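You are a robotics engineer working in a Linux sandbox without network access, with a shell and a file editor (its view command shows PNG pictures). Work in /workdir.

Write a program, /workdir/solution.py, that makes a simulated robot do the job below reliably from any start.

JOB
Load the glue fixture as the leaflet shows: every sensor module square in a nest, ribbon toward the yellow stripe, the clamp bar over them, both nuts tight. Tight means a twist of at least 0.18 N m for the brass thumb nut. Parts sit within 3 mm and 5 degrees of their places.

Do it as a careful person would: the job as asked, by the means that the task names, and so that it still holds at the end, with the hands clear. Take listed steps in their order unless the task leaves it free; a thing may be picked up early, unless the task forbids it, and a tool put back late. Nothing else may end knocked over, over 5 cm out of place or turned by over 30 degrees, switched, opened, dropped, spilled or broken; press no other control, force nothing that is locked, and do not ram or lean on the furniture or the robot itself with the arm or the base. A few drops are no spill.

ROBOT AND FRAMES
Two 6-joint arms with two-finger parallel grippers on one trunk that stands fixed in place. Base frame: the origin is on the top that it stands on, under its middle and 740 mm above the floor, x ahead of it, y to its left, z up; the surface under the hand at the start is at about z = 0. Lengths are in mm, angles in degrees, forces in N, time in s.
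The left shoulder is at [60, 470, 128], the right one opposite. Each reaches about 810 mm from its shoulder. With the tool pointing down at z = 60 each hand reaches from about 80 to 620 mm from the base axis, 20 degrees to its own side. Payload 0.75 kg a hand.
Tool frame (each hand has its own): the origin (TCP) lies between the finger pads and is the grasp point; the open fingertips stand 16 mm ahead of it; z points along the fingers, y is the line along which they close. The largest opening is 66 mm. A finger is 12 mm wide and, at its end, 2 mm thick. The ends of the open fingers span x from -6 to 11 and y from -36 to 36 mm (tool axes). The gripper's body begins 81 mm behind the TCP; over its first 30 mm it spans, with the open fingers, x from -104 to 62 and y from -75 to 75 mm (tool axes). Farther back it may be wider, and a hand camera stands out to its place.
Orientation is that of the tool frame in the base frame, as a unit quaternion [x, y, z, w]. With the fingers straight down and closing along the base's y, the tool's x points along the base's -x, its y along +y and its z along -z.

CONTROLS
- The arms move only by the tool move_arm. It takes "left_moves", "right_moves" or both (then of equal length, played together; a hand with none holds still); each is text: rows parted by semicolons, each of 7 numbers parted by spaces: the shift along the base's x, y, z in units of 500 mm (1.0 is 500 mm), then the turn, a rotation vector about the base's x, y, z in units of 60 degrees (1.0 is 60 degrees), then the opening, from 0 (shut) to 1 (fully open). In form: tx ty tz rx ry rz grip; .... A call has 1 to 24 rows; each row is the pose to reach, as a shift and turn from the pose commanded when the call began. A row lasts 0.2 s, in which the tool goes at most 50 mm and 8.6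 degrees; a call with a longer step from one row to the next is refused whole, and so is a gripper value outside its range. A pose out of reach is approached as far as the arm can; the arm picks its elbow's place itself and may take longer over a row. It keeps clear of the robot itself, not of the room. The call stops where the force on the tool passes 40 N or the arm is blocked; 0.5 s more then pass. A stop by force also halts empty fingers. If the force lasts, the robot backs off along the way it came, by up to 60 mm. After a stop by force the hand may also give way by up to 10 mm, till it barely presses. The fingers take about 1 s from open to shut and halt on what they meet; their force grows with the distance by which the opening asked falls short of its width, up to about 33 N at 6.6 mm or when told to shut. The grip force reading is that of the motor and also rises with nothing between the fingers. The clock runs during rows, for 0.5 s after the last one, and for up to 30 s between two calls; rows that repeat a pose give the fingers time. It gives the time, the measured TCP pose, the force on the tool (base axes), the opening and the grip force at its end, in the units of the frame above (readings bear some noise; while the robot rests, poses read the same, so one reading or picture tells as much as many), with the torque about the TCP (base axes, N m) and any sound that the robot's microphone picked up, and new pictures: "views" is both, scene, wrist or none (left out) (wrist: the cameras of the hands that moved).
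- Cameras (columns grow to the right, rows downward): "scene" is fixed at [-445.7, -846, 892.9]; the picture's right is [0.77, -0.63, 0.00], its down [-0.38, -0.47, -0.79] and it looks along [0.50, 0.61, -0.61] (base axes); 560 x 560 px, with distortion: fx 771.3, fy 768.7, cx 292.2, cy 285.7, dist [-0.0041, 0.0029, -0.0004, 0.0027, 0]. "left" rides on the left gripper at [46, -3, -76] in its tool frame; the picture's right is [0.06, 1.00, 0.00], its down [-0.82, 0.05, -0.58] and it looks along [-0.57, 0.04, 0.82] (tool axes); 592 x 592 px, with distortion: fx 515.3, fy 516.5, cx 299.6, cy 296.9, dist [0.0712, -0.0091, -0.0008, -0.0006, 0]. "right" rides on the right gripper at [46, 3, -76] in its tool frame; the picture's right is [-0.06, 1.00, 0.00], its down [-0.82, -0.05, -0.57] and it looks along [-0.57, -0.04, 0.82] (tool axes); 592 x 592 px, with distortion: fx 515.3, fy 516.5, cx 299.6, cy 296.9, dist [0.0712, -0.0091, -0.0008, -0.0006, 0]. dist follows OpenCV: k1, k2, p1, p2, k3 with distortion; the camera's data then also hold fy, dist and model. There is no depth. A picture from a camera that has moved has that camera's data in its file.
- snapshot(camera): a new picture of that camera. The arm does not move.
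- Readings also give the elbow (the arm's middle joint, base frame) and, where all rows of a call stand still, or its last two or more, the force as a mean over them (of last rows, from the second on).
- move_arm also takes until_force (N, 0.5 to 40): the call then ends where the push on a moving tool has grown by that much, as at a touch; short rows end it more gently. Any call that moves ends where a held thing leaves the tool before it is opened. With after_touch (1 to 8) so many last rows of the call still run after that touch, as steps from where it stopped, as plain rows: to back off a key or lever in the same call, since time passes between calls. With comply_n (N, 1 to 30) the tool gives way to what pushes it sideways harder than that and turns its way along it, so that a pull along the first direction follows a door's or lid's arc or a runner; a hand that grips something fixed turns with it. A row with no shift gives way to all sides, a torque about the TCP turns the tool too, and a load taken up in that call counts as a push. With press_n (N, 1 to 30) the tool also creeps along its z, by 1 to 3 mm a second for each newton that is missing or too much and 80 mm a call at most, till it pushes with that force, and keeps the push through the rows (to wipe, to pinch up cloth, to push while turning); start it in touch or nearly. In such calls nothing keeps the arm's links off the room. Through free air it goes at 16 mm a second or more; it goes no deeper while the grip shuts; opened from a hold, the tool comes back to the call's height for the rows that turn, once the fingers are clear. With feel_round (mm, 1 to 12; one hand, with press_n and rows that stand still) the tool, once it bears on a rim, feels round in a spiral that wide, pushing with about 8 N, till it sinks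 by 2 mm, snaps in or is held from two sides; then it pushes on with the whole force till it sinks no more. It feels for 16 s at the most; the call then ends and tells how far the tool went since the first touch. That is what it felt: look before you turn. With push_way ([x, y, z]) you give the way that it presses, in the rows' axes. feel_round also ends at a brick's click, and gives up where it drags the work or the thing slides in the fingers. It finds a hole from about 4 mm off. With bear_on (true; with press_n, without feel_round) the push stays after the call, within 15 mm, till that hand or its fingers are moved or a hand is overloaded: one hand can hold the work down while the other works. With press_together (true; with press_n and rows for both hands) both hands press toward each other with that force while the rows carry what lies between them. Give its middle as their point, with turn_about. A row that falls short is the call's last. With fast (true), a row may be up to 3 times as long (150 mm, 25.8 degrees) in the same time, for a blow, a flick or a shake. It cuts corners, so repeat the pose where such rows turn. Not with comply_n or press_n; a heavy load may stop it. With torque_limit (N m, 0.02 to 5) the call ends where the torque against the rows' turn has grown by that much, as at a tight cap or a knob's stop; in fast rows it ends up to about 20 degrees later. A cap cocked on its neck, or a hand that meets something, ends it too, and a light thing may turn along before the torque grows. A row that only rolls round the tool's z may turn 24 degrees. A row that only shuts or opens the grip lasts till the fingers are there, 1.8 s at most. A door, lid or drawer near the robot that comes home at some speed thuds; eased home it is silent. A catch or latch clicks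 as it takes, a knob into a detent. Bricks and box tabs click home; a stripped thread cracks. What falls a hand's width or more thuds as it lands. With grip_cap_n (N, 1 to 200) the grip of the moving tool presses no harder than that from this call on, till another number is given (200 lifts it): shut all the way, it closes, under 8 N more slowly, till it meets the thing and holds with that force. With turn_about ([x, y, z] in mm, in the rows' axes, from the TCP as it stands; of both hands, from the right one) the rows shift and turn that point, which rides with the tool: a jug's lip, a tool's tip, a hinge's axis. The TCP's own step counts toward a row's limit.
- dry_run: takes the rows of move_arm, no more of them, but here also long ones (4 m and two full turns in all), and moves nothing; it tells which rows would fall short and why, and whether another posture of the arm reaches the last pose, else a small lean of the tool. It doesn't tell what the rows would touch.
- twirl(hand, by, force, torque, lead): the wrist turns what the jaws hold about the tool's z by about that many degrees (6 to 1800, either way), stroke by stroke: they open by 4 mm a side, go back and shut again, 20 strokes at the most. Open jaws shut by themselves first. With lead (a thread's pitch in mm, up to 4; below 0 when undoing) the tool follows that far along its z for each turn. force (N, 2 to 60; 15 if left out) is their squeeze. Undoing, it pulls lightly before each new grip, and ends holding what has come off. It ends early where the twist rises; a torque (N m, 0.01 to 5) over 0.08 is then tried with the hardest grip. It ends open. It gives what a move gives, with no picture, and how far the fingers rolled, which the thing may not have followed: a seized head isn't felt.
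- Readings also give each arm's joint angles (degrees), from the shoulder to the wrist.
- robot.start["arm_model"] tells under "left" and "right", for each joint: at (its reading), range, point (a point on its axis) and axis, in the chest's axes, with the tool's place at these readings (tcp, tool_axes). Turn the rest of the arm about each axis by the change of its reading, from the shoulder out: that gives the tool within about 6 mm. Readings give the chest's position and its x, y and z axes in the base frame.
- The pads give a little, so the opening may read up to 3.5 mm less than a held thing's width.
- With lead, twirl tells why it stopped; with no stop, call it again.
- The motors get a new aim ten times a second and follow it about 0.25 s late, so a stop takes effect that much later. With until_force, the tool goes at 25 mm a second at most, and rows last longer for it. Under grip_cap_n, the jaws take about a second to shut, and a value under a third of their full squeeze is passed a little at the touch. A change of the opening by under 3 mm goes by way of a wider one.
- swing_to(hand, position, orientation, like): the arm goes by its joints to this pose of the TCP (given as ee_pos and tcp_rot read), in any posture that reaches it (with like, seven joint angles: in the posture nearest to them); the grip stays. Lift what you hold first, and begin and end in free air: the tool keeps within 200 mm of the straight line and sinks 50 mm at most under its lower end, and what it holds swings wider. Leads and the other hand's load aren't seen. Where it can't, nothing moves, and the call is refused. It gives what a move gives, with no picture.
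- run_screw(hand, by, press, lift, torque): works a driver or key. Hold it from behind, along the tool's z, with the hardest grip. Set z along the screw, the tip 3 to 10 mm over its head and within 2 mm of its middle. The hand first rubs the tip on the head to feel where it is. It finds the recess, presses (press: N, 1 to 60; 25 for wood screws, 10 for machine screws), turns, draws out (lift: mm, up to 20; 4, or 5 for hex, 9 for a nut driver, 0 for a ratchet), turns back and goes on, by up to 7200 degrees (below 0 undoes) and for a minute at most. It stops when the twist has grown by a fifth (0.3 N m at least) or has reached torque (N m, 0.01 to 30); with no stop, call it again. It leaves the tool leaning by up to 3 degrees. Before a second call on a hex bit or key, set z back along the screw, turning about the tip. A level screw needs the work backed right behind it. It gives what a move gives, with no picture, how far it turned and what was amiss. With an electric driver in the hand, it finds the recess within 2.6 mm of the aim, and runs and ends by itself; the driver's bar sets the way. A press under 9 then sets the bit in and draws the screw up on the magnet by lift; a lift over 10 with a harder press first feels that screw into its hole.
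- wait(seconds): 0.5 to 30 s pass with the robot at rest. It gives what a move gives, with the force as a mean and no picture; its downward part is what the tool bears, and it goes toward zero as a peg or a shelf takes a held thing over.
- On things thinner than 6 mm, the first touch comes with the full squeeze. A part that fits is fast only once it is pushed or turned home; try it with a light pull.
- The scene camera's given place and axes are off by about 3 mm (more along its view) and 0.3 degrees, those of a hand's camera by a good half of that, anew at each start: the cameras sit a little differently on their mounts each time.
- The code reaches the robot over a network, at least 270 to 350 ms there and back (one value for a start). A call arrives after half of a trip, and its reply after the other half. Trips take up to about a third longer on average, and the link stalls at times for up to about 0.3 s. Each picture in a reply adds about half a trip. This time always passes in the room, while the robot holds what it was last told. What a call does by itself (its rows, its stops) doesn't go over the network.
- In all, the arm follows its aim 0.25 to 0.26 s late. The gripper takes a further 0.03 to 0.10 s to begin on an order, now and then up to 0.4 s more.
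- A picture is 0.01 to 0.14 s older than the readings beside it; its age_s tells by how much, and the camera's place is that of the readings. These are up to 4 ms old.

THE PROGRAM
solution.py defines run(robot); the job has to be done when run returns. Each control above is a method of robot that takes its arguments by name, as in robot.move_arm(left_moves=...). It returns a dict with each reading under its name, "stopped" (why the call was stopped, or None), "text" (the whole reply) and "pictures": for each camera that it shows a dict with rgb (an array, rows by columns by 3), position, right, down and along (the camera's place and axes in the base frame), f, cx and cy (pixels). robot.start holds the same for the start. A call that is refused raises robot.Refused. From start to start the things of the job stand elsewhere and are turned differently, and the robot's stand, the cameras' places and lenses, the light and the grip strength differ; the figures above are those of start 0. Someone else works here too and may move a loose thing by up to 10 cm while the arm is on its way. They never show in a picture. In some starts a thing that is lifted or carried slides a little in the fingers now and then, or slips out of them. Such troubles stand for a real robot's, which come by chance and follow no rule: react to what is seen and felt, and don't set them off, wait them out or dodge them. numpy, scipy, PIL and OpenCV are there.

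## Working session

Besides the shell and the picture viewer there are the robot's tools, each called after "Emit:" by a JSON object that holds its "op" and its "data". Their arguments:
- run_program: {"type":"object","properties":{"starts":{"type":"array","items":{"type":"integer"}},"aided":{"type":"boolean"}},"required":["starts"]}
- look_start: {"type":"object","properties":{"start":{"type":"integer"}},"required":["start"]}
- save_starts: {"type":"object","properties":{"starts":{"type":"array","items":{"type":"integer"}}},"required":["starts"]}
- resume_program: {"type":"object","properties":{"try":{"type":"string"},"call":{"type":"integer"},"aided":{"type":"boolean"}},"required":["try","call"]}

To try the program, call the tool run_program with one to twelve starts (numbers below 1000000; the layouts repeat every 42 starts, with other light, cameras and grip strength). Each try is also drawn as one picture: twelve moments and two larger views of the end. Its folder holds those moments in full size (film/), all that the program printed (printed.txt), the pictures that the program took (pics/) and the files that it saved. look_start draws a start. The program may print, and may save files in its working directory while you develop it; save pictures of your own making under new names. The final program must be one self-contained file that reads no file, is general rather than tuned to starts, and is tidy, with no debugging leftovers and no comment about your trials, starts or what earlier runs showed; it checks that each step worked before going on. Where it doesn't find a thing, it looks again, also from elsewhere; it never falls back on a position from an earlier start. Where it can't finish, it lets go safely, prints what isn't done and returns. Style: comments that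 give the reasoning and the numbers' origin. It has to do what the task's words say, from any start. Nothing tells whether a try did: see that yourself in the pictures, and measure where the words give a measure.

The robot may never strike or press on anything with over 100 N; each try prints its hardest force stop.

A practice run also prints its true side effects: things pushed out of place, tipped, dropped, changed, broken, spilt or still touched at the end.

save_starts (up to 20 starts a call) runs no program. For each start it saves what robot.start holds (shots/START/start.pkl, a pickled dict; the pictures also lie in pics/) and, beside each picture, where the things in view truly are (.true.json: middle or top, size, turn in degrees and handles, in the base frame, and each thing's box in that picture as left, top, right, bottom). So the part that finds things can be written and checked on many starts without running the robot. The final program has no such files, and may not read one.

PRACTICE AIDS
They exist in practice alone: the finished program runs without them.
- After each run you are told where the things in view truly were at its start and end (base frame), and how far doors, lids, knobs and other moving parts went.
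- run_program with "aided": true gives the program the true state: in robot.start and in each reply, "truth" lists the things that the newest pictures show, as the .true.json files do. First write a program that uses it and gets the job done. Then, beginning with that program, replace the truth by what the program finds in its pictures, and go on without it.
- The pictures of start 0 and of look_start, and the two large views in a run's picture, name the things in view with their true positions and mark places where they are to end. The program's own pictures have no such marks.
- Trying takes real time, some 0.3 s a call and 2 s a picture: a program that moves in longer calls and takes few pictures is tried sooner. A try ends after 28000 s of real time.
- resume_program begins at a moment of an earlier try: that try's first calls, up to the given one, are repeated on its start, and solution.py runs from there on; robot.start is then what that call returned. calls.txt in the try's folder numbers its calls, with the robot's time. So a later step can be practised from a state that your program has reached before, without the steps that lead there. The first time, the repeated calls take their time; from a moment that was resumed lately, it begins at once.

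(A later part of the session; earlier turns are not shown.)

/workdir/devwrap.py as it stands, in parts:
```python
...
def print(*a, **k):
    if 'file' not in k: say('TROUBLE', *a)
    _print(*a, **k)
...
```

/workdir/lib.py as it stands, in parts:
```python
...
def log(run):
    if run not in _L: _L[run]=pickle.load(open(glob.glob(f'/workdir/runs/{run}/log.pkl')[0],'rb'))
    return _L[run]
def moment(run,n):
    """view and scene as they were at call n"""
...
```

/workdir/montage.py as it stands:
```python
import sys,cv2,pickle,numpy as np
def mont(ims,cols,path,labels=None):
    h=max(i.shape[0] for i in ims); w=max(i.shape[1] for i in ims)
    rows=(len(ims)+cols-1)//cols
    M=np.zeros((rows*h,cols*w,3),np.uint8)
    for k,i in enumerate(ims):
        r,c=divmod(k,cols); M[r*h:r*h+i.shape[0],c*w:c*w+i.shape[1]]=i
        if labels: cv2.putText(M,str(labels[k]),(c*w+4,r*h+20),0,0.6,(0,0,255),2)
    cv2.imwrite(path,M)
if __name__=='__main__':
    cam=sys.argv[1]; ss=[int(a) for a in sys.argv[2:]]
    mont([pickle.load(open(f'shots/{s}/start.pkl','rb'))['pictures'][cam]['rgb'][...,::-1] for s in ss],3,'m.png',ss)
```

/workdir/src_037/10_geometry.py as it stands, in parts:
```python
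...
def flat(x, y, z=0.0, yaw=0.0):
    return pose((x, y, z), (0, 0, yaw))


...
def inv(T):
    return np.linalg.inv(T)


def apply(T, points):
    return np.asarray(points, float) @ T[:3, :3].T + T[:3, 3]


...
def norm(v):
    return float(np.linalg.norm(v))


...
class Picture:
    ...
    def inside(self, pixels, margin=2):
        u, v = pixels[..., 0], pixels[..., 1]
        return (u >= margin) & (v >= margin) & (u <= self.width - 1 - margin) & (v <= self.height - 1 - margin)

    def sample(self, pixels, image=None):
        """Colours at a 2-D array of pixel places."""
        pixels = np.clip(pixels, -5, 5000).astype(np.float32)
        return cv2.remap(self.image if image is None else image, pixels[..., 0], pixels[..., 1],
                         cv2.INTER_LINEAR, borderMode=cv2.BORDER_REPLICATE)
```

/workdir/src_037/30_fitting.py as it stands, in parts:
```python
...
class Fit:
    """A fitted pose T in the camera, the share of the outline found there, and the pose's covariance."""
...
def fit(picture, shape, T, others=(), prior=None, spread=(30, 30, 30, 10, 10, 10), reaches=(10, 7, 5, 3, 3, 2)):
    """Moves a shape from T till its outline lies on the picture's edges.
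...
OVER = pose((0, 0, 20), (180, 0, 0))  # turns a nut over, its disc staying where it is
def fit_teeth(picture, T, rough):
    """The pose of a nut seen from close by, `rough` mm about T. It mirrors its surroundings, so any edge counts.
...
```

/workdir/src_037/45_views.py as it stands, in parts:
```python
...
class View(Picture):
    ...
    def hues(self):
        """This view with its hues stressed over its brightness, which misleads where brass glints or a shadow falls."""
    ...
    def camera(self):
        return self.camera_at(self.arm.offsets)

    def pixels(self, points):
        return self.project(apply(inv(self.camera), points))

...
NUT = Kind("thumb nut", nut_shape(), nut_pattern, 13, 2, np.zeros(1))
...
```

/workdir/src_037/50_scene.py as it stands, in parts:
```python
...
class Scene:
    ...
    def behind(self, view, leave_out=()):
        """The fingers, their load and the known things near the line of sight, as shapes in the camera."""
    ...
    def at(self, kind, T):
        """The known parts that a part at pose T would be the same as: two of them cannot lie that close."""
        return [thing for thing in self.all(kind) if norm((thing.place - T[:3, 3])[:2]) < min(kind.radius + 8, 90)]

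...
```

```bash
cd /workdir && cat src/80_job.py src/90_run.py devwrap.py
```

```text
# ---------------------------------------------------------------- the job
# Where the parts belong, in the fixture's frame, in the leaflet's order.
SLOTS = {MODULE: [flat(0, y, NEST_FLOOR) for y in NEST_YS], BAR: [flat(0, 0, COLLAR_TOP)],
         NUT: [flat(0, y, COLLAR_TOP + BAR_THICK) for y in STUD_YS]}
# Bearings and radii from which a hand looks straight down on its half of the bench, high over the leaflet.
SWEEPS = [((80, 300), (45, 330), (10, 300), (-25, 250)), ((100, 230), (62, 380), (60, 210), (27, 380), (10, 210), (-45, 230))]


class Job(Worker):
    vain_searches, reviewed = 0, False

    def sweep(self, places):
        views = []
        for arm in self.arms:
            arm.opening = FULL_OPENING
            for bearing, radius in places:
                arm.follow([around_shoulder(arm, bearing, radius, 400, -165, 36)])
                views.append(arm.look())
            self.park(arm)
        return views

    def survey(self):
        scene, views = self.scene, []
        for arm in self.arms:
            arm.follow([around_shoulder(arm, arm.joints[0], 360, 310, -arm.joints[5], 0)])
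        for places in SWEEPS:
            if scene.fixture is None:
                views += self.sweep(places)
                scene.find_fixture(views)
        if scene.fixture is None:
            raise Trouble("the fixture is nowhere to be seen")
        scene.find_bystanders(views)
        # Two sights with the wrist turned either way tell its offsets from those of the arm.
        for arm in self.arms:
            for roll in (-150, 0):
                self.travel(arm, self.planner.viewpoint(arm, scene.fixture.place, 330, roll)[1])
                views.append(arm.look())
                scene.find_fixture(views[-1:])
        scene.find_bystanders(views)
        for kind in SLOTS:
            for view in views:
                scene.detect(view, kind)

    def search(self, kind):
        """Looks for missing parts: from several sides where they were last known to be, and then over the whole bench."""
        scene, mislaid = self.scene, bool(self.scene.lost)

        def missing():
            return len(scene.all(kind)) < len(SLOTS[kind])

        def study(views):
            for fallen in (False, True):
                for view in views:
                    if view and missing():
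                        scene.detect(view, kind, fallen)

        while scene.lost:
            point = scene.lost.pop() * (1, 1, 0)
            for distance, roll in ((330, 0), (400, 120), (240, -120)):
                if missing():
                    study([self.look_at(point, distance, roll)])
        for places in SWEEPS:
            if mislaid and missing() or not scene.loose(kind):
                for arm in self.arms:
                    self.park(arm)
                study(self.sweep(places))
        if not scene.loose(kind):
            self.vain_searches += 1
            raise Trouble(f"a {kind.name} is nowhere to be seen")

    def open_slots(self, kind):
        F = self.scene.fixture.T
        return [slot for slot in SLOTS[kind] if not any(thing.placed for thing in self.scene.at(kind, F @ slot))]

    def choose(self, kind):
        """The next part and its slot. Parts keep their order from left to right, which makes the shortest ways."""
        slots, F = self.open_slots(kind), self.scene.fixture.T
        parts = sorted(self.scene.loose(kind), key=lambda part: -part.worth)[:len(slots)]
        for part in parts:
            if kind is NUT and self.scene.on_stud(part.T):
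                return part, min(slots, key=lambda slot: norm((F @ slot)[:3, 3] - part.place))
        parts.sort(key=lambda part: -part.place[1])
        slots.sort(key=lambda slot: -(F @ slot)[1, 3])
        # A part that lies askew on the fixture is in the way of the others.
        return max(zip(parts, slots), key=lambda pair: (self.scene.on_fixture(pair[0].place), -abs(pair[0].place[1])))

    def advance(self, kind):
        """Brings one part to its slot, or to a spot on the way there. What fails is tried another way next time."""
        part, slot = self.choose(kind)
        cost, arm, grasp, spot = self.planner.transfer(part, self.scene.fixture.T @ slot)
        if not np.isfinite(cost):
            return self.fetch(part)
        self.planner.failures.append((arm, part.T @ grasp.T))
        if kind is NUT and self.scene.on_stud(part.T):
            self.approach(arm, part, grasp)
            self.take(arm, part, grasp.width)
            return self.tighten(arm, slot, part.T @ grasp.T)
        self.pick(arm, part, grasp)
        target, turn = self.scene.fixture.T @ slot if spot is None else spot, np.eye(4)
        if kind is NUT:  # it is round, so the hand may arrive turned any way
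            alike = [other for other in GRASPS[NUT] if other.lean == grasp.lean]
            turn = min(alike, key=lambda other: self.planner.access(arm, part, target, other)).T @ inv(grasp.T)
        self.planner.failures[-1] = (arm, target @ turn @ grasp.T)
        if spot is not None:
            self.set_down(arm, spot @ turn)
        elif kind is NUT:
            self.insert(arm, slot @ turn)
            self.tighten(arm, slot, target @ turn @ grasp.T)
        else:
            self.insert(arm, slot)
            self.verify(self.let_go(arm), slot, self.look(arm))
        self.planner.failures.pop()

    def tighten(self, arm, slot, tool):
        nut = self.start_thread(arm)
        nut.T = self.scene.fixture.T @ moved(slot, z=2)
        twist = self.run_down(arm, nut, slot)
        if twist < TIGHT:
            print(f"A thumb nut may not be tight enough: the fingers slip on it at {twist:.2f} N m.")
        self.travel(arm, tool)
        # The twist has shown that it is down, so only a clear sight of it standing too high counts against that.
        nut.placed = self.seated(nut, slot, self.look(arm)) is not False
        if not nut.placed:
            raise Trouble("the thumb nut is tight but not down")

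    def seated(self, part, slot, view):
        """Whether the view shows the part in its slot, well within the 3 mm and 5 degrees asked; None if it can't tell."""
        goal = self.scene.fixture.T @ slot
        seen = self.scene.measure(view, part.kind, [goal], (5, 5, 5, 8, 8, 8), [part], 2)
        if view.located and convincing(part.kind, seen):
            sideways, above = misfit(part.kind, view.camera @ seen.T, goal)
            part.T = goal if sideways < 2.5 and above < 2 else view.camera @ seen.T
            return part.T is goal

    def verify(self, part, slot, view):
        """Marks a part as placed if this view, or else one from elsewhere, shows it seated."""
        if not (view and self.seated(part, slot, view)):
            view = self.look_at(part.place, 90 + part.kind.radius * 2)
            if not (view and self.seated(part, slot, view)):
                part.placed = False
                raise Trouble(f"the {part.kind.name} is not seated")
        part.placed = True

    def review(self, kind):
        """Checks the placed parts once more before they are covered, since one may have been shifted meanwhile."""
        view = self.look_at(self.scene.fixture.place, 290)
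        for slot in SLOTS[kind]:
            for part in self.scene.at(kind, self.scene.fixture.T @ slot):
                if part.placed:
                    self.verify(part, slot, view)

    def recover(self):
        """Gets both hands empty and up after a step has failed."""
        for arm in self.arms:
            if arm.load:
                arm.hold()  # fingers that have lost their load take a moment to shut
                arm.gripped = arm.width
            if arm.load and arm.width < 5:
                self.scene.lost.append(tips_of(arm.tool))
                arm.load, self.scene.upset = None, True
            if arm.load and arm.load.kind is NUT and self.scene.on_stud(arm.tool @ arm.load.T):
                self.release(arm)  # the thread may hold it already
            elif arm.load:
                self.put_aside(arm)
            elif arm.opening == 0:
                arm.set_opening(arm.width + 12)
            self.rise(arm)

    def undone(self):
        return [kind for kind in SLOTS if not self.scene.fixture or self.open_slots(kind)]

    def step(self, kind, doubtful):
        """One move of a part of this kind. After a mishap, and before the bar hides it, the layer below is checked."""
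        scene = self.scene
        self.search(kind)
        if kind is BAR and scene.over_fixture(scene.loose(BAR)[0]):
            return self.fetch(scene.loose(BAR)[0])
        if kind is BAR and not self.reviewed:
            self.review(MODULE)
        if kind is NUT and doubtful and not any(scene.on_stud(nut.T) for nut in scene.all(NUT)):
            self.review(BAR)
        self.reviewed = kind is BAR
        self.advance(kind)

    def work(self):
        """Fills the slots in order, and gives up after twenty mishaps, or a part that two searches have not found."""
        mishaps, doubtful = 0, False
        for _ in range(70):
            if mishaps > 20 or self.vain_searches > 1:
                break
            try:
                self.recover()
                if not self.undone():
                    break
                self.step(self.undone()[0], doubtful)
                doubtful = False
            except MISHAPS as trouble:
                print("Trying anew:", trouble)
                mishaps, doubtful, self.reviewed = mishaps + 1, True, False

    def withdraw(self):
        """Ends with both hands empty, open and clear of the work, as far as that can be had."""
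        def leave(arm):
            if arm.load:  # it could not be put aside, so it is lowered where it is
                self.touch_down(arm, arm.tool, 300, 8)
            self.park(arm)

        for step in (self.recover, self.recover, *(functools.partial(leave, arm) for arm in self.arms)):
            try:
                step()
            except MISHAPS as trouble:
                print("While withdrawing:", trouble)


def run(robot):
    job = Job(robot)
    try:
        job.survey()
        job.work()
    except MISHAPS as trouble:
        print("Stopped:", trouble)
    job.withdraw()
    if job.undone():
        print("Not in place:", ", ".join(kind.name for kind in job.undone()))


# ======== development only
import pickle, time, traceback
np.set_printoptions(precision=1, suppress=True, linewidth=200)
DEV = dict(truth=[], n=0, t=0, views=[], F=None, log=open('dev.txt', 'w'))
def say(*a): print('[%d %.0fs]' % (DEV['n'], DEV['t']), *a, file=DEV['log'], flush=True)
def six(T): return np.r_[T[:3, 3], turn_of(T)]
class Spy:
    def __init__(s, robot): s.robot, s.start, s.Refused = robot, robot.start, robot.Refused
    def __getattr__(s, name):
        f = getattr(s.robot, name)
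        def call(**k):
            DEV['n'] += 1
            r = f(**k)
            DEV['t'] = r.get('time_s', DEV['t'])
            if r.get('pictures'): DEV['truth'] = r.get('truth', []); DEV['pic'] = r['pictures']
            DEV['r'] = r
            if name == 'move_arm':
                h = 'left' if 'left_moves' in k else 'right'
                DEV.setdefault('calls', []).append((DEV['n'], h, np.array([x.split() for x in k[h + '_moves'].split(';')], float), r['time_s'], r[h + '_joint angles'], r[h + '_ee_pos'], r['stopped'], r[h + '_wrist_force']))
            if r.get('stopped'): say(name, 'stopped:', r.get('stopped'))
            return r
        return call
def true_near(kind, p):
    names = {MODULE: ('sensor module', 13.5, 0), BAR: ('clamp bar', 4, 90), NUT: ('brass thumb nut', 7.5, 0)}
    n, h, dy = names[kind]
    c = [(norm(np.array(t['centre']) - p), t) for t in DEV['truth'] if t['name'] == n]
    if not c or DEV['F'] is None: return ''
    t = min(c, key=lambda x: x[0])[1]
    return 'true %s yaw %d tilt %d' % (np.array(t['centre']) - (*DEV['F'], h), wrap(t['yaw'] + dy), t['tilt'])
def wrap_method(cls, name, after=None, before=None):
    f = getattr(cls, name)
    def g(s, *a, **k):
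        if before: before(s, *a, **k)
        r = f(s, *a, **k)
        if after: after(s, r, *a, **k)
        return r
    setattr(cls, name, g)
def _measure(s, r, view, kind, guesses, spread, leave_out=(), rough=6.0):
    if not DEV.get('loud') or r.count < 12 or (DEV.get('detecting') and r.share < .6): return
    T = view.camera @ r.T
    if kind is FIXTURE:
        if r.count > 30: say('      fixture %.2f/%d' % (r.share, r.count), six(inv(guesses[0]) @ T))
    else: say('      %s %.2f/%d moved' % (kind.name, r.share, r.count), six(inv(guesses[0]) @ T), 'at', six(inv(s.fixture.T) @ T), true_near(kind, T[:3, 3]))
wrap_method(Scene, 'measure', _measure)
wrap_method(Scene, 'detect', lambda *a, **k: DEV.update(detecting=0), lambda *a, **k: DEV.update(detecting=1))
def _look(s, r):
    job = DEV['job']
    DEV['views'].append(dict(n=DEV['n'], hand=s.name, pic={k: v for k, v in DEV['pic'][s.name].items()}, mount=s.mount, read=s.read, bench=s.bench, width=s.width,
        offsets=s.offsets, load=s.load and (s.load.kind.name, s.load.T), things=[(t.kind.name, t.T, t.placed) for t in job.scene.things], truth=DEV['truth']))
wrap_method(Arm, 'look', _look)
wrap_method(Arm, 'settle', lambda s, r, T: say('    settled', difference(T, s.tool)))
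wrap_method(Arm, 'move', lambda s, r, T, **k: (k.get('touching') or k.get('pace',1)<.2) and say('    pushed' if k.get('touching') else '    slow', difference(T, s.tool)))
wrap_method(Arm, 'nudge', None, lambda s, T, touching=False: say('    nudge from', difference(T, s.tool)))
wrap_method(Arm, 'set_opening', lambda s, r, o, *f: say('    opening', round(o), '->', s.width))
wrap_method(Worker, 'off_slot', lambda s, r, arm, slot: say('    off_slot', np.array(r), 'rel', six(inv(s.scene.fixture.T @ slot) @ arm.tool @ arm.load.T), 'tips', apply(inv(arm.load.T), (TIP_X, 0, TIP_Z))))
wrap_method(Worker, 'pick', None, lambda s, arm, part, g: say('PICK', arm.name, part.kind.name, six(part.T), 'lean', g.lean, 'width', g.width))
wrap_method(Worker, 'set_down', None, lambda s, arm, T: say('SET DOWN', six(T)))
wrap_method(Worker, 'insert', None, lambda s, arm, slot, *a: say('INSERT', six(slot), 'q', arm.joints))
wrap_method(Worker, 'start_thread', None, lambda s, arm: say('SCREW', tipsF(arm)))
wrap_method(Job, 'search', None, lambda s, kind: (s.scene.lost or not s.scene.loose(kind)) and say('SEARCH', s.scene.lost))
wrap_method(Worker, 'put_aside', None, lambda s, arm: say('PUT ASIDE'))
def tipsF(arm): return apply(inv(DEV['job'].scene.fixture.T) @ arm.tool, (0, 0, TIP_Z))
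def _roll(s, r, angle, step=20, **k):
    m = np.array(DEV['r'][s.name + '_moment'])
    say('    roll %d' % angle, k.get('torque_limit', ''), r, 'twist %.1f' % s.twist, 'M %.2f' % (m @ forward(s.side, s.read)[:3, 2]), 'tips', tipsF(s), 'tilt %.1f' % tilt_of(s.tool @ DOWN), 'w', s.width, 'lag', turn_of(inv(forward(s.side, s.read)) @ s.facing), 'F', DEV['r'][s.name + '_wrist_force'])
wrap_method(Arm, 'roll', _roll)
_print = print
def print(*a, **k):
    if 'file' not in k: say('TROUBLE', *a)
    _print(*a, **k)
def _survey(s, r):
    DEV['loud'] = True
    for t in s.scene.things[1:]: say('  ', t.kind.name, six(t.T), t.worth)
    say('offsets', s.arms[0].offsets, s.arms[1].offsets)
wrap_method(Job, 'survey', _survey)
def state_of(job):
    return dict(n=DEV['n'], F=DEV['F'], things=[(t.kind.name, t.T, t.worth, t.placed) for t in job.scene.things], cov=job.scene.calibration.covariance,
                arms=[dict({k: getattr(a, k) for k in ('facing', 'offsets', 'lead', 'push', 'opening', 'bench', 'mount')}, load=a.load and (a.load.kind.name, a.load.T)) for a in job.arms])
def checkpoint(job, *a): DEV.setdefault('states', {})[DEV['n']] = state_of(job)
wrap_method(Job, 'advance', None, checkpoint)
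wrap_method(Worker, 'insert', None, checkpoint)
RESUME = None
def restore(robot):
    K = {k.name: k for k in (FIXTURE, MODULE, BAR, NUT, TRAY, LEAFLET, STAND)}
    st = RESUME; DEV['n'] = st['n']; DEV['F'] = st['F']; DEV['loud'] = True
    robot.start = dict(robot.wait(seconds=0.5)); robot.start['pictures'] = {h: robot.snapshot(camera=h)['pictures'][h] for h in ('left', 'right')}
    if st['F'] is None: DEV['F'] = None
    job = DEV['job'] = Job(robot); S = job.scene; S.things = []
    for n, T, c, p in st['things']:
        S.things.append(Thing(K[n], T, c)); S.things[-1].placed = p
    S.fixture = S.all(FIXTURE)[0]; S.calibration = Calibration(job.arms, S.fixture); S.calibration.covariance = st['cov']
    for a, d in zip(job.arms, st['arms']):
        a.__dict__.update(d); a.load = d['load'] and Thing(K[d['load'][0]], d['load'][1])
    return job
_init = Job.__init__
def _job_init(s, robot): DEV['job'] = s; _init(s, robot)
Job.__init__ = _job_init
_run = run
def dev_main(robot):
    if not RESUME: return _run(robot)
    job = restore(robot)
    job.work()
    job.withdraw()
wrap_method(Worker, 'fetch', None, lambda s, part: say('FETCH', part.kind.name, six(part.T)))
wrap_method(Worker, 'wring', lambda s, r, *a: say('  WRUNG %.2f' % r, DEV['r'][a[0].name + '_grasp_force']))
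wrap_method(Job, 'review', None, lambda s, kind: say('REVIEW'))
wrap_method(Job, 'seated', lambda s, r, part, slot, view: say('  SEATED', r, part.kind.name))
wrap_method(Job, 'withdraw', lambda s, r: say('END', [(t.kind.name[-3:], bool(t.placed)) for t in s.scene.things if t.kind in SLOTS], 'real %.0f s' % (time.time() - T0), 'cpu %.0f' % time.process_time()))
T0 = time.time()
def run(robot):
    m = [t['centre'] for t in robot.start.get('truth', []) if t['name'] == 'sensor module' and t['centre'][2] > 25]
    if m: DEV['F'] = round((m[0][0] - 10) / 50) * 50 + 10, round((m[0][1] + 30) / 50) * 50
    try: dev_main(Spy(robot))
    except Exception: say(traceback.format_exc()); print(traceback.format_exc()[-600:])
    for v in DEV['views']: v['pic']['rgb'] = cv2.imencode('.png', np.asarray(v['pic']['rgb']))[1]
    pickle.dump(dict(views=DEV['views'], states=DEV.get('states'), calls=DEV.get('calls'), start={k: v for k, v in robot.start.items() if k != 'pictures'}), open('log.pkl', 'wb'))
```

```bash
cd /workdir && ls runs | tail -12 && cat t42.py t43.py lib.py ev.sh show.sh ed.py
```

```text
036_start38
036_start39
036_start40
036_start41
037_start25
037_start34
037_start35
037_start37
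037_start38
037_start39
037_start40
037_start41
from lib import *
import re,lib
run=sys.argv[1]; a,b=int(sys.argv[2]),int(sys.argv[3])
ev={}
for l in open(f'runs/{run}/dev.txt'):
    m=re.match(r'\[(\d+) ',l)
    if m and re.search('TROUBLE|PICK|FETCH|SET D|DROP|INSERT|opening 0',l): ev.setdefault(int(m[1]),[]).append(re.sub(r' +',' ',l.split('] ',1)[1].strip()).replace('Trying anew: ','').replace('the thumb nut ','').replace('thumb nut ','')[:70])
V={v['n']:v for v in log(run)['views']}; last=None
for n in sorted(set(ev)|set(V)):
    if not a<=n<=b: continue
    if n in V:
        t=[(tuple(int(x) for x in t['centre']),int(t['tilt'])) for t in V[n]['truth'] if 'nut' in t['name']]
        t=[x for x in t if x not in (last or [])]; last=(last or [])+t
        if t: print(n,'      true',t)
    for e in ev.get(n,[]): print(n,e)
from lib import *
ims=[]
for spec in sys.argv[1:]:
    run,ns=spec.split(':')
    for n in map(int,ns.split(',')):
        V,S=moment(run,n)
        nuts=[t for t in V.truth if 'nut' in t['name']]
        t=min(nuts,key=lambda t:norm(np.array(t['centre'])-V.camera[:3,3])) if nuts else None
        im=bright(V.rgb[...,::-1],.8).copy()
        if t:
            p=V.pixels(np.array(t['centre'],float)); d=norm(np.array(t['centre'])-V.camera[:3,3]); r=int(np.clip(45*V.f/d,60,290))
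            im=cv2.getRectSubPix(im,(2*r,2*r),tuple(np.clip(p,r,592-r).astype(float)))
        im=cv2.resize(im,(300,300),interpolation=cv2.INTER_AREA)
        cv2.putText(im,'%s %d t%s d%d'%(run[9:],V.n,t and int(t['tilt']),d if t else 0),(5,18),0,.6,(0,0,255),2); ims.append(im)
while len(ims)%5: ims.append(0*ims[0])
cv2.imwrite('m.png',np.vstack([np.hstack(ims[k:k+5]) for k in range(0,len(ims),5)]))
import glob,pickle,json,sys,time
for _f in sorted(glob.glob('/workdir/src/[1-8]*.py')): exec(compile(open(_f).read(),_f,'exec'))
from montage import mont
from dev import start,truth,zoom
np.set_printoptions(precision=2,suppress=True,linewidth=160)
def draw(pic,things,k=2,crop=None,others=(),img=None):
    im=cv2.resize(pic.rgb[...,::-1],None,fx=k,fy=k,interpolation=cv2.INTER_CUBIC) if img is None else img
    for n,(sh,T) in enumerate(things):
        l=Outline(pic,sh,T,[t for j,t in enumerate(things) if j!=n]+list(others),spacing=2.5)
        if not len(l): continue
        o,w=l.search(pic,2)
        for p,oo,ww in zip(l.pixels,o,w):
            c=(0,255,0) if ww>.25 and abs(oo)<1.5 else (0,0,255)
            cv2.circle(im,(int((p[0]+.5)*k*16-8),int((p[1]+.5)*k*16-8)),14,c,-1,cv2.LINE_AA,4)
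    if crop is not None:
        x,y,r=crop; im=cv2.getRectSubPix(im,(int(2*r*k),int(2*r*k)),(x*k,y*k))
    return im
def load(run): return pickle.load(open(glob.glob(f'/workdir/runs/{run}*/log.pkl')[0],'rb'))
def six(T): return np.r_[T[:3,3],turn_of(T)]
def read(r,h):
    T=np.eye(4); T[:3,:3]=Rotation.from_quat(r[h+'_tcp_rot']).as_matrix(); T[:3,3]=r[h+'_ee_pos']; return T
def calibrate(make,d,free,views,rounds=(8,6,4,3,3,2),sd=3.0,spread=(30,30,30,10,10,10)):
    """views: dicts with pic,T,others,(arg). make(d,arg)->Shape"""
    d=dict(d); d0=dict(d)
    for reach in rounds:
        H=np.eye(len(free))/sd**2; g=np.array([(d0[k]-d[k])/sd**2 for k in free]); tot=0; cache={}
        for v in views:
            arg=v.get('arg')
            if arg not in cache:
                pieces=make(d,arg); sh=Shape(pieces)
                C=sh.corners; dC=[(np.vstack([p for _,p in make({**d,k:d[k]+.01},arg)])-C)/.01 for k in free]
                own=np.concatenate([[k]*len(p) for k,(_,p) in enumerate(pieces)])
                cache[arg]=sh,C,np.array(dC),own
            sh,C,dC,own=cache[arg]; pic=v['pic']; sp=v.get('spread',spread)
            f=fit(pic,sh,v['T'],v.get('others',()),prior=v.get('prior'),spread=sp,reaches=(reach,reach)); T=v['T']=f.T; v['share']=f.share
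            l=Outline(pic,sh,T,v.get('others',()))
            if len(l)<12: continue
            o,w=l.search(pic,reach); w=w/(1+(o/max(.5*reach,1))**2)**2/1.5**2
            e=sh.edges; a,b=e[:,:3],e[:,3:6]; ab=b-a
            s=np.clip(((l.points[:,None]-a)*ab).sum(2)/(ab**2).sum(1),0,1)
            dist=np.linalg.norm(a+s[...,None]*ab-l.points[:,None],axis=2)+1e3*(e[:,14][None]!=l.piece[:,None])
            ie=dist.argmin(1); s=s[np.arange(len(ie)),ie]
            ia=(np.linalg.norm(a[ie][:,None]-C,axis=2)+1e3*(own[None]!=l.piece[:,None])).argmin(1)
            ib=(np.linalg.norm(b[ie][:,None]-C,axis=2)+1e3*(own[None]!=l.piece[:,None])).argmin(1)
            ac=lambda U,P:(pic.project(apply(U,P))*l.normal).sum(1)
            now=ac(T,l.points)
            Jp=np.stack([ac(T@pose(x[:3],x[3:]),l.points)-now for x in .01*np.eye(6)],1)/.01
            Jd=np.stack([ac(T,l.points+.01*(c[ia]*(1-s[:,None])+c[ib]*s[:,None]))-now for c in dC],1)/.01
            pull=np.diag(1/np.square(np.array(sp,float))); aw=six(inv(v['prior'])@T) if v.get('prior') is not None else np.zeros(6)
            A=Jp.T@(Jp*w[:,None])+pull; B=Jp.T@(Jd*w[:,None]); Ai=np.linalg.inv(A)
            H+=Jd.T@(Jd*w[:,None])-B.T@Ai@B; g+=Jd.T@(w*o)-B.T@Ai@(Jp.T@(w*o)-pull@aw)
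        st=np.linalg.solve(H,g)
        for k,x in zip(free,st): d[k]+=x
        print('reach',reach,'share',np.mean([v['share'] for v in views]).round(3),'step',np.abs(st).max().round(2))
    print(', '.join('%s=%.2f(%.2f)'%(k,d[k],s) for k,s in zip(free,np.sqrt(np.diag(np.linalg.inv(H))))))
    return d
class FakeArm:
    def __init__(s,v):
        s.name=v['hand']; s.side=1 if s.name=='left' else -1; s.mount=v['mount']; s.given_mount=v['given']; s.offsets=np.zeros(6); s.width=v['width']; s.bench=np.array(COLOURS['table'],float)
def views_of(path):
    D=pickle.load(open(path,'rb')); arms={}; V=[]
    for v in D['views']:
        a=arms.setdefault(v['hand'],FakeArm(v)); a.width=v['width']; a.read=v['read']; V.append(View(a,v['pic']))
    return D,arms,V
PAL=np.array([(255,255,255),(128,0,128),(0,220,255),(255,80,0),(0,110,0)],np.float32)
def kinds_img(k): return np.clip(k@PAL,0,255).astype(np.uint8)
def tpose(t):
    n=t['name']; c=np.array(t['centre'],float)
    if n=='sensor module': return MODULE,flat(c[0],c[1],c[2]-13.5,t['yaw'])
    if n=='clamp bar': return BAR,flat(c[0],c[1],c[2]-4,t['yaw']+90)
    if n=='brass thumb nut': return NUT,flat(c[0],c[1],c[2]-7.5,0)
    if n=='leaflet': return LEAFLET,flat(c[0],c[1],0,t['yaw']+90)@flat(-96.5,0)
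    return TRAY,flat(c[0],c[1],0,t['yaw']+90)
KINDS={k.name:k for k in (FIXTURE,MODULE,BAR,NUT,TRAY,LEAFLET,STAND)}
_L={}
def log(run):
    if run not in _L: _L[run]=pickle.load(open(glob.glob(f'/workdir/runs/{run}/log.pkl')[0],'rb'))
    return _L[run]
def moment(run,n):
    """view and scene as they were at call n"""
    v=[v for v in log(run)['views'] if v['n']<=n][-1]; a=FakeArm({'given':None,**v}); a.offsets=v['offsets']
    pic=dict(v['pic']); pic['rgb']=cv2.imdecode(pic['rgb'],1)
    a.read=v['read'] if 'read' in v else inverse(a.side,Picture(pic).pose@inv(v['given']))
    a.tool=forward(a.side,a.read+a.offsets); a.joints=a.read+a.offsets; a.bench=v.get('bench',a.bench)
    a.load=v['load'] and Thing(KINDS[v['load'][0]],v['load'][1])
    S=Scene([a,FakeArm({'given':None,**v})]); S.things=[]
    for k,T,p in v['things']: S.things.append(Thing(KINDS[k],T)); S.things[-1].placed=p
    S.fixture=(S.all(FIXTURE)+[None])[0]; V=View(a,pic); V.truth=v['truth']; V.n=v['n']
    return V,S
def bright(im,g=.6): return (255*(im/255.)**g).astype(np.uint8)
def overlay(V,S,thing,T,k=1.5,leave=None):
    pic=V.hues() if thing.kind in (NUT,BAR) else V
    im=bright(cv2.resize(V.rgb[...,::-1],None,fx=k,fy=k,interpolation=cv2.INTER_CUBIC))
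    return draw(pic,[(thing.kind.shape,T)],k=k,others=S.behind(V,leave or [thing]),img=im)
def scatter(x,y,c=None,title='',size=(380,270)):
    x,y=np.asarray(x,float),np.asarray(y,float); w,h=size; im=np.full((h,w,3),255,np.uint8)
    x0,x1,y0,y1=x.min(),x.max()+1e-6,*np.percentile(y,[.5,99.5]); y0,y1=y0-.1*(y1-y0),y1+.1*(y1-y0)+1e-6
    for v in np.linspace(y0,y1,6)[1:-1]:
        r=int(h-(v-y0)/(y1-y0)*h); cv2.line(im,(0,r),(w,r),(225,)*3); cv2.putText(im,'%.2f'%v,(0,r),0,.38,(0,0,0))
    for k in range(len(x)): cv2.circle(im,(int(35+(x[k]-x0)/(x1-x0)*(w-40)),int(h-(y[k]-y0)/(y1-y0)*h)),2,c[k] if c is not None else (0,0,0),-1)
    cv2.putText(im,'%s x %.0f..%.0f'%(title,x0,x1),(30,12),0,.42,(0,0,0)); cv2.rectangle(im,(0,0),(w-1,h-1),(0,0,0)); return im
def series(run,hand,nmax=1e9):
    L=log(run); side=1 if hand=='left' else -1
    q=np.delete(L['start'][hand+'_joint angles'],2); C=DOWN.copy(); C[:3,3]=L['start'][hand+'_ee_pos']
    out=[]; prev=q
    for n,h,rows,t,j,p,st,F in L['calls']:
        if h!=hand: continue
        if n>nmax or st: break
        d=rows[-1,:6]*np.repeat((500,60),3); C=pose(C[:3,3]+d[:3],d[3:])@pose(turn=turn_of(C))
        q=np.delete(j,2); q=q+np.linalg.pinv(jacobian(side,q)[:3])@(p-forward(side,q)[:3,3])
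        out.append((n,inverse(side,C),q,q-prev,len(rows),t,C,F)); prev=q
    return out
#!/bin/bash
# ev.sh RUNPREFIX [regex]: key events of each start
for d in runs/$1*; do echo "== $d"; grep -E "${2:-TROUBLE|FETCH|SET DOWN|SEARCH|END|Error|left the|force on}" $d/dev.txt | sed -E 's/ +/ /g; s/\[ /[/g; s/ \]/]/g; s/sensor module/mod/; s/thumb nut/nut/; s/clamp bar/bar/; s/; the commanded pose is now the measured one//; s/Trying anew: //' | cut -c1-${W:-140} | head -${N:-14}; done
#!/bin/bash
# show.sh RUN FROM TO [exclude-regex]: log lines between two call numbers
awk -v a=$2 -v b=$3 '{n=substr($1,2)+0} n>=a && n<=b' runs/$1/dev.txt | grep -v "${4:-XXXX}" | sed -E 's/ +/ /g; s/\[ /[/g; s/ \]/]/g; s/sensor module/mod/; s/thumb nut/nut/; s/clamp bar/bar/; s/; the commanded pose is now the measured one//' | cut -c1-${W:-150}
def sub(path,a,b):
    path='/workdir/'+path; s=open(path).read(); assert s.count(a)==1,(path,a,s.count(a)); open(path,'w').write(s.replace(a,b))
def span(path,a,b,new):
    """replace from the start of a up to (not including) b; b=None: to the end"""
    path='/workdir/'+path; s=open(path).read(); assert s.count(a)==1,(path,a,s.count(a)); i=s.index(a); j=len(s) if b is None else s.index(b,i+1); open(path,'w').write(s[:i]+new+s[j:])
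```

```bash
cd /workdir && for d in runs/037*; do echo $d; done; N=70 W=150 ./ev.sh 037 'DROP|TROUBLE|FETCH|END|SEARCH' | cut -c1-150 | head -330
```

```text
runs/037_start25
runs/037_start34
runs/037_start35
runs/037_start37
runs/037_start38
runs/037_start39
runs/037_start40
runs/037_start41
== runs/037_start25
[70 146s] TROUBLE there is no room to grip the nut that way
[121 190s] DROP nut at [-156.9 -31.5 68.8]
[121 190s] TROUBLE dropped on purpose
[123 192s] SEARCH [array([55.4, -130.2, 68.9])]
[129 207s] TROUBLE the nut is not where it was
[129 207s] SEARCH [array([21.8, -230.3, 2.3])]
[146 241s] DROP nut at [-53. 97.1 69.5]
[146 241s] TROUBLE dropped on purpose
[148 243s] SEARCH [array([160. , -1.8, 69.7])]
[169 291s] DROP nut at [0.2 119.8 69.7]
[169 291s] TROUBLE dropped on purpose
[171 295s] SEARCH [array([213.6, 20.5, 69.8])]
[176 311s] FETCH nut [187.1 7.4 22.2 -53.9 76.8 54.7]
[178 315s] TROUBLE no hand can get at the nut
[180 318s] FETCH nut [186.7 7.9 25.2 -54.5 77.2 54.8]
[185 332s] TROUBLE the nut lies otherwise than it seemed
[189 344s] FETCH nut [193. 29.2 26.4 82.9 58.2 -84.1]
[194 358s] TROUBLE the nut lies otherwise than it seemed
[198 370s] FETCH nut [186.5 8.1 25.8 -54.3 76.2 55.5]
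[203 383s] TROUBLE the left arm cannot go straight to [179. 42. 56.]
[207 395s] FETCH nut [186.8 10.4 26.1 -55.5 78.8 54.]
[236 456s] FETCH nut [94.3 47.3 13.7 94.2 24.9 -69.9]
[259 506s] TROUBLE the nut lies otherwise than it seemed
[262 514s] FETCH nut [98.1 34.7 14.4 -93.3 -24.8 68.4]
[266 527s] TROUBLE the nut lies otherwise than it seemed
[270 539s] FETCH nut [77.4 45.8 14.3 23.3 87. -23.7]
[315 639s] DROP nut at [-65.1 124.9 68.8]
[315 639s] TROUBLE dropped on purpose
[317 641s] SEARCH [array([149.6, 25.9, 68.8])]
[419 851s] END [('ule', False), ('ule', False), ('ule', False), ('ule', False), ('bar', False), ('nut', True), ('nut', True)] real 1499 s cpu 80
== runs/037_start34
[53 161s] DROP nut at [-133.6 45.8 66.3]
[53 161s] TROUBLE dropped on purpose
[55 163s] SEARCH [array([122.7, -2.2, 66.4])]
[61 183s] FETCH nut [216.6 15.1 6.9 -2.9 -2.5 -0.]
[63 190s] TROUBLE there is no room to grip the nut that way
[82 230s] DROP nut at [-4. -64.2 73.6]
[82 230s] TROUBLE dropped on purpose
[84 232s] SEARCH [array([254.3, -110.7, 73.7])]
[107 280s] DROP nut at [27.6 107. 71.]
[107 280s] TROUBLE dropped on purpose
[109 282s] SEARCH [array([284.1, 60.1, 71.1])]
[128 324s] DROP nut at [2. -113. 69.5]
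[128 324s] TROUBLE dropped on purpose
[130 326s] SEARCH [array([261.3, -160.3, 69.5])]
[165 436s] TROUBLE the nut is not where it was
[166 444s] SEARCH [array([352.4, 53. , -7.])]
[176 475s] TROUBLE the nut lies otherwise than it seemed
[180 488s] FETCH nut [352.4 54. 16.9 -180. 0. -0.9]
[184 498s] TROUBLE the nut lies otherwise than it seemed
[216 573s] TROUBLE the nut is not where it was
[217 581s] SEARCH [array([119. , 0.3, -2.9])]
[226 604s] TROUBLE the nut is not where it was
[227 613s] SEARCH [array([118.8, 1.1, -5.6])]
[237 643s] TROUBLE the nut is not where it was
[238 649s] SEARCH [array([118.5, 0.6, -5.6])]
[248 679s] TROUBLE the nut is not where it was
[249 687s] SEARCH [array([118. , 0.3, -5.3])]
[259 715s] TROUBLE the nut is not where it was
[260 723s] SEARCH [array([118.2, 1.1, -5.5])]
[270 751s] TROUBLE the nut lies otherwise than it seemed
[273 759s] FETCH nut [118.1 0.3 17.5 178.9 0. -2.9]
[278 772s] TROUBLE the nut is not where it was
[279 777s] SEARCH [array([120. , 3.1, 14.4])]
[288 799s] TROUBLE the nut is not where it was
[289 805s] SEARCH [array([118.4, 0.2, -5.6])]
[299 833s] TROUBLE the nut lies otherwise than it seemed
[302 840s] FETCH nut [117. -1.1 17.8 -176.9 -0.1 -0.8]
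[307 853s] TROUBLE the nut is not where it was
[308 859s] SEARCH [array([119.9, 2.4, 14.4])]
[318 886s] TROUBLE the nut is not where it was
[319 895s] SEARCH [array([117.1, 1.1, -3.9])]
[331 930s] TROUBLE the nut lies otherwise than it seemed
[335 942s] FETCH nut [117.7 1.1 17.6 -178.6 -0. -0.5]
[339 951s] TROUBLE the nut is not where it was
[341 961s] END [('ule', False), ('ule', False), ('ule', False), ('ule', False), ('bar', False), ('nut', False)] real 1642 s cpu 164
[341 961s] TROUBLE Not in place: nut
== runs/037_start35
[50 164s] DROP nut at [-3.3 107.3 69.6]
[50 164s] TROUBLE dropped on purpose
[52 166s] SEARCH [array([252.8, 153. , 69.6])]
[56 174s] FETCH nut [222. 94.6 9.3 -8.7 7.8 -0.1]
[58 179s] TROUBLE no hand can get at the nut
[64 190s] TROUBLE the nut lies otherwise than it seemed
[70 208s] TROUBLE there is no room to grip the nut that way
[75 221s] TROUBLE there is no room to grip the nut that way
[77 226s] FETCH nut [232.7 95.1 16.2 -68.6 8.1 155.4]
[123 321s] DROP nut at [-8.8 113.2 71.7]
[123 321s] TROUBLE dropped on purpose
[125 323s] SEARCH [array([247.1, 159.6, 71.7])]
[149 376s] DROP nut at [-69.2 65.3 67.4]
[149 376s] TROUBLE dropped on purpose
[151 379s] SEARCH [array([186.1, 112.7, 67.4])]
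[170 415s] DROP nut at [-39.6 86.9 69.2]
[170 415s] TROUBLE dropped on purpose
[172 418s] SEARCH [array([216.3, 133.5, 69.2])]
[268 603s] END [('ule', False), ('ule', False), ('ule', False), ('ule', False), ('bar', False), ('nut', True), ('nut', True)] real 1117 s cpu 69
== runs/037_start37
[51 156s] DROP nut at [1. 104.1 71.4]
[51 156s] TROUBLE dropped on purpose
[53 158s] SEARCH [array([261.1, 52.5, 71.4])]
[59 177s] FETCH nut [261.2 -29.6 12.7 3.3 -1.4 -0.]
[62 188s] TROUBLE there is no room to grip the nut that way
[65 198s] FETCH nut [257.8 -30.2 14. -9.3 5.7 0.]
[75 222s] TROUBLE the fingers did not shut on the nut as they should
[77 225s] SEARCH [array([258.8, -35.2, 20.2])]
[84 245s] TROUBLE there is no room to grip the nut that way
[87 255s] FETCH nut [263.5 -25.3 13. 7.6 -16.3 0.7]
[90 266s] TROUBLE there is no room to grip the nut that way
[93 276s] FETCH nut [262.1 -27.4 11.6 -3.7 -11. -0.6]
[95 281s] TROUBLE no hand can get at the nut
[97 285s] FETCH nut [260.9 -28.4 15.1 -8.8 -0.9 -0.3]
[99 291s] TROUBLE there is no room to grip the nut that way
[101 296s] FETCH nut [260.5 -28.3 14.1 -7.9 2. -0.5]
[103 302s] TROUBLE there is no room to grip the nut that way
[110 322s] TROUBLE the nut is not where it was
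[111 330s] SEARCH [array([260.7, -29.3, 24.])]
[119 353s] TROUBLE there is no room to grip the nut that way
[125 374s] TROUBLE there is no room to grip the nut that way
[128 384s] FETCH nut [259.6 -25.8 13.2 3.8 4.2 0.9]
[130 391s] TROUBLE there is no room to grip the nut that way
[132 397s] FETCH nut [261.2 -29.1 13.5 -10.8 -3.2 1.3]
[134 405s] TROUBLE there is no room to grip the nut that way
[139 423s] TROUBLE there is no room to grip the nut that way
[142 432s] FETCH nut [260.1 -27.9 14.5 -5.9 2.5 0.8]
[147 444s] TROUBLE the nut lies otherwise than it seemed
[151 455s] FETCH nut [260.3 -26.7 35.4 179.2 1.4 1.3]
[154 466s] TROUBLE there is no room to grip the nut that way
[157 476s] FETCH nut [260.1 -26.2 33. 171.9 0.9 1.3]
[159 481s] TROUBLE there is no room to grip the nut that way
[161 486s] FETCH nut [260.2 -26.2 32.9 173.5 1. 1.8]
[163 492s] TROUBLE there is no room to grip the nut that way
[165 498s] FETCH nut [259.4 -25.8 32. 173.9 0.6 -4.5]
[167 502s] TROUBLE the nut lies otherwise than it seemed
[172 516s] TROUBLE there is no room to grip the nut that way
[175 526s] FETCH nut [260.6 -29.7 14.6 -15.5 -1.9 -0.1]
[186 553s] TROUBLE the right hand has met something
[190 565s] END [('ule', False), ('ule', False), ('ule', False), ('ule', False), ('bar', False), ('nut', False), ('nut', False)] real 1044 s cpu 92
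[190 565s] TROUBLE Not in place: nut
== runs/037_start38
[50 154s] DROP nut at [-144.7 -76.6 66.9]
[50 154s] TROUBLE dropped on purpose
[52 157s] SEARCH [array([117.8, -25.1, 67.])]
[57 173s] FETCH nut [128.4 -62.4 12. 74.7 85.4 -56.5]
[60 182s] TROUBLE there is no room to grip the nut that way
[63 192s] FETCH nut [129.5 -66.6 6.1 81. 90.9 -53.5]
[93 255s] TROUBLE the nut lies otherwise than it seemed
[97 271s] FETCH nut [133.2 -78.4 16.4 -179. 13.5 -2.5]
[101 279s] TROUBLE the nut is not where it was
[102 284s] SEARCH [array([134.5, -76.4, 15.9])]
[112 314s] TROUBLE the nut is not where it was
[113 322s] SEARCH [array([131.8, -78.4, -4.7])]
[124 353s] TROUBLE the nut is not where it was
[125 359s] SEARCH [array([132.6, -78.2, -5.6])]
[135 390s] TROUBLE the nut is not where it was
[136 397s] SEARCH [array([132.3, -79.8, -4.1])]
[147 427s] TROUBLE the nut is not where it was
[148 434s] SEARCH [array([133.4, -78.1, -6.4])]
[158 464s] TROUBLE the nut lies otherwise than it seemed
[161 472s] FETCH nut [132.9 -78.9 17.7 179.9 -0. 2.4]
[166 485s] TROUBLE the nut is not where it was
[167 490s] SEARCH [array([130.4, -77.3, 15.1])]
[176 513s] TROUBLE the nut is not where it was
[177 521s] SEARCH [array([131.1, -79.7, -4.5])]
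[188 550s] TROUBLE the nut lies otherwise than it seemed
[191 558s] FETCH nut [131.4 -78.7 18.2 -179.4 -0. -0.6]
[195 571s] TROUBLE the nut is not where it was
[195 571s] SEARCH [array([131.4, -78.7, 18.2])]
[205 599s] TROUBLE the nut lies otherwise than it seemed
[208 606s] FETCH nut [130.6 -78.3 18.6 -178.6 -0. 0.1]
[234 664s] FETCH nut [119.3 -87. 13.7 0.2 92.3 47.]
[263 731s] TROUBLE the nut is not where it was
[263 731s] SEARCH [array([133.5, -81.4, -2.2])]
[287 793s] DROP nut at [-157.8 -73.2 65.9]
[287 793s] TROUBLE dropped on purpose
[289 796s] SEARCH [array([103.8, -22.4, 65.8])]
[297 824s] TROUBLE the nut lies otherwise than it seemed
[321 890s] DROP nut at [-193. -224.5 66.7]
[321 890s] TROUBLE dropped on purpose
[323 892s] SEARCH [array([67.5, -173.4, 66.7])]
[344 944s] DROP nut at [-143.3 -77.1 67.4]
[344 944s] TROUBLE dropped on purpose
[346 946s] SEARCH [array([118.2, -26.3, 67.4])]
[354 976s] TROUBLE there is no room to grip the nut that way
[360 1001s] TROUBLE the nut lies otherwise than it seemed
[361 1007s] END [('ule', False), ('ule', False), ('ule', False), ('ule', False), ('bar', False), ('nut', False), ('nut', False)] real 1676 s cpu 152
[361 1007s] TROUBLE Not in place: nut
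== runs/037_start39
[49 156s] DROP nut at [-81. 18.8 68.3]
[49 156s] TROUBLE dropped on purpose
[51 159s] SEARCH [array([177.1, -30. , 68.2])]
[58 186s] FETCH nut [137.6 -153.7 14. 97.3 67.4 -74.3]
[60 194s] TROUBLE the right arm was stopped (out of reach)
[63 204s] FETCH nut [137.6 -153.7 14. 97.3 67.4 -74.3]
[67 212s] TROUBLE the nut lies otherwise than it seemed
[86 255s] DROP nut at [-64.2 30.1 69.4]
[86 255s] TROUBLE dropped on purpose
[88 257s] SEARCH [array([193.2, -18.9, 69.5])]
[107 298s] DROP nut at [-18.3 80.9 69.1]
[107 298s] TROUBLE dropped on purpose
[109 302s] SEARCH [array([238.9, 31.3, 69.2])]
[128 346s] TROUBLE the nut has slipped in the fingers
[129 347s] TROUBLE the left arm was stopped (stopped in row 1 (left hand): the held thing left the tool)
[131 349s] SEARCH [array([132. , -13.9, 66.7])]
[141 379s] TROUBLE the nut is not where it was
[142 385s] SEARCH [array([120.9, -35.8, 1.1])]
[152 414s] TROUBLE the nut lies otherwise than it seemed
[170 466s] TROUBLE the nut has slipped in the fingers
[171 467s] TROUBLE the left arm was stopped (stopped in row 1 (left hand): the held thing left the tool)
[173 470s] SEARCH [array([120.2, -35.3, 65.9])]
[182 498s] TROUBLE the nut lies otherwise than it seemed
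[258 674s] END [('ule', False), ('ule', False), ('ule', False), ('ule', False), ('bar', False), ('nut', True), ('nut', True)] real 1162 s cpu 90
== runs/037_start40
[50 156s] DROP nut at [-32.4 -51.5 67.8]
[50 156s] TROUBLE dropped on purpose
[52 158s] SEARCH [array([235.5, -3.7, 68.])]
[85 267s] FETCH nut [299.1 57.2 24.7 0.3 88.9 -0.2]
[87 272s] TROUBLE the nut is not where it was
[87 272s] SEARCH [array([299.1, 57.2, 24.7])]
[91 283s] FETCH nut [468.2 -15.1 8.5 -33.7 84.2 34.3]
[117 330s] FETCH nut [402.4 119.3 12.6 23.4 87.7 23.3]
[140 367s] FETCH nut [403.5 118.8 13.1 23.3 87.6 23.5]
[144 373s] TROUBLE the nut lies otherwise than it seemed
[147 382s] FETCH nut [424.1 119. 13.6 -109.3 -29.1 111.4]
[170 427s] TROUBLE the nut lies otherwise than it seemed
[173 434s] FETCH nut [410. 120.1 17.1 170.6 42.9 -3.]
[177 443s] TROUBLE the nut is not where it was
[178 448s] SEARCH [array([410.4, 120.7, 14.1])]
[186 466s] TROUBLE the nut lies otherwise than it seemed
[189 474s] FETCH nut [410.4 121.7 16.5 -179.4 0. -0.7]
[193 482s] TROUBLE the nut is not where it was
[194 489s] SEARCH [array([409.1, 120.8, 14.3])]
[202 505s] TROUBLE the nut lies otherwise than it seemed
[205 513s] FETCH nut [410.6 122.3 17. -178.9 -0. -0.6]
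[209 522s] TROUBLE the nut is not where it was
[210 529s] SEARCH [array([409.7, 120.7, 14.1])]
[218 546s] TROUBLE the nut is not where it was
[219 556s] SEARCH [array([410.8, 120.9, -6.4])]
[228 574s] TROUBLE the nut lies otherwise than it seemed
[232 586s] FETCH nut [410.1 120.6 16.3 178.6 0. -0.1]
[236 594s] TROUBLE the nut is not where it was
[237 600s] SEARCH [array([410.3, 122.4, 13.3])]
[245 615s] TROUBLE the nut lies otherwise than it seemed
[248 622s] FETCH nut [409.9 122.1 16.5 -178.7 -0. -0.6]
[253 635s] TROUBLE the nut is not where it was
[254 640s] SEARCH [array([410.8, 120.6, 12.8])]
[263 662s] TROUBLE the nut is not where it was
[264 671s] SEARCH [array([410. , 121.3, -7.])]
[272 688s] TROUBLE the nut is not where it was
[273 698s] SEARCH [array([410.7, 121.6, -6.7])]
[281 714s] TROUBLE the nut is not where it was
[282 724s] SEARCH [array([410.4, 122. , -6.8])]
[290 741s] TROUBLE the nut is not where it was
[291 750s] SEARCH [array([410.6, 121.6, -6.8])]
[300 771s] TROUBLE the nut is not where it was
[301 778s] SEARCH [array([410.6, 121.8, -5.4])]
[311 802s] TROUBLE the nut lies otherwise than it seemed
[315 814s] FETCH nut [412.8 121.8 18. 179.1 -0. 1.]
[340 869s] TROUBLE the nut is not where it was
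[342 881s] END [('ule', False), ('ule', False), ('ule', False), ('ule', False), ('bar', False), ('nut', False)] real 1621 s cpu 182
[342 881s] TROUBLE Not in place: nut
== runs/037_start41
[50 158s] DROP nut at [-61.7 -82.5 65.9]
[50 158s] TROUBLE dropped on purpose
[52 160s] SEARCH [array([200.2, -31.5, 66.1])]
[75 215s] DROP nut at [27.8 68.5 68.5]
[75 215s] TROUBLE dropped on purpose
[77 217s] SEARCH [array([289.2, 120.4, 68.6])]
[84 234s] TROUBLE the nut is not where it was
[84 234s] SEARCH [array([185.9, -28. , -1.2])]
[105 284s] DROP nut at [-70.2 -109.2 69.9]
[105 284s] TROUBLE dropped on purpose
[107 287s] SEARCH [array([190.5, -56.4, 70.])]
[115 311s] TROUBLE the nut lies otherwise than it seemed
[134 353s] DROP nut at [-28.5 -114.4 70.8]
[134 353s] TROUBLE dropped on purpose
[136 355s] SEARCH [array([233. , -61.8, 70.8])]
[183 456s] FETCH nut [309.9 72.2 3.2 -3. 3.1 -0.]
[243 587s] END [('ule', False), ('ule', False), ('ule', False), ('ule', False), ('bar', False), ('nut', True), ('nut', True)] real 1046 s cpu 68
```

```bash
cd /workdir && nproc && cat > t44.py <<'EOF'
from lib import *
from multiprocessing import Pool
import os
def items(run):
    L=log(run); out=[]
    F=None
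    for v in L['views']:
        if v['load']: continue
        for t in v['truth']:
            if 'nut' in t['name'] and t['centre'][2]<16: out.append((run,v['n'],t))
    return out
def one(it):
    run,n,t=it
    V,S=moment(run,n)
    if S.fixture is None: return
    c=np.array(t['centre'],float)
    d=norm(c-V.camera[:3,3]); p=V.pixels(c)
    if d>420 or not V.inside(p,20) or V.sample(p[None,None],V.clear)[0,0]<.5: return
    over=t['tilt']>170
    if not(over or t['tilt']<5): return
    T=flat(c[0],c[1],c[2]-7.5) if not over else flat(c[0],c[1],c[2]-7.5-5)@OVER
    if abs(T[2,3]-(15 if over else 0))>2: return
    same=S.at(NUT,T); res=[]
    for U in (T if not over else T@OVER, T if over else T@OVER):  # upright, over
        G=inv(V.camera)@U
        reaches=np.geomspace(np.clip(6*V.f/d,5,24),2,6).round().astype(int)
        f=fit(V.hues(),NUT.shape,G,S.behind(V,same),spread=(20,20,5,2,2,.01),reaches=reaches)
        f=fit(V.hues(),NUT.shape,f.T,S.behind(V,same),spread=(20,20,5,2,2,.01),reaches=(5,4,3,2,2))
        W=V.camera@f.T
        g=fit_teeth(V,G,6) if d<140 else Fit(G)
        X=V.camera@g.T
        res+= [f.share,f.count,*(apply(W,(0,0,10))-apply(U,(0,0,10))),g.share,g.other_way_up,*(apply(X,(0,0,10))-apply(U,(0,0,10)))]
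    el=np.degrees(np.arcsin((V.camera[2,3]-c[2])/d))
    return (run,n,over,d,el,*res)
if __name__=='__main__':
    its=[i for r in sorted(os.listdir('runs')) if r.startswith('037') for i in items(r)]
    print(len(its))
    with Pool(4) as P: R=[r for r in P.map(one,its,chunksize=20) if r]
    pickle.dump(R,open('nutfits.pkl','wb')); print(len(R))
EOF
time python t44.py
```

```text
2
981
286
real	1m21.935s
user	2m26.168s
sys	0m12.757s
```

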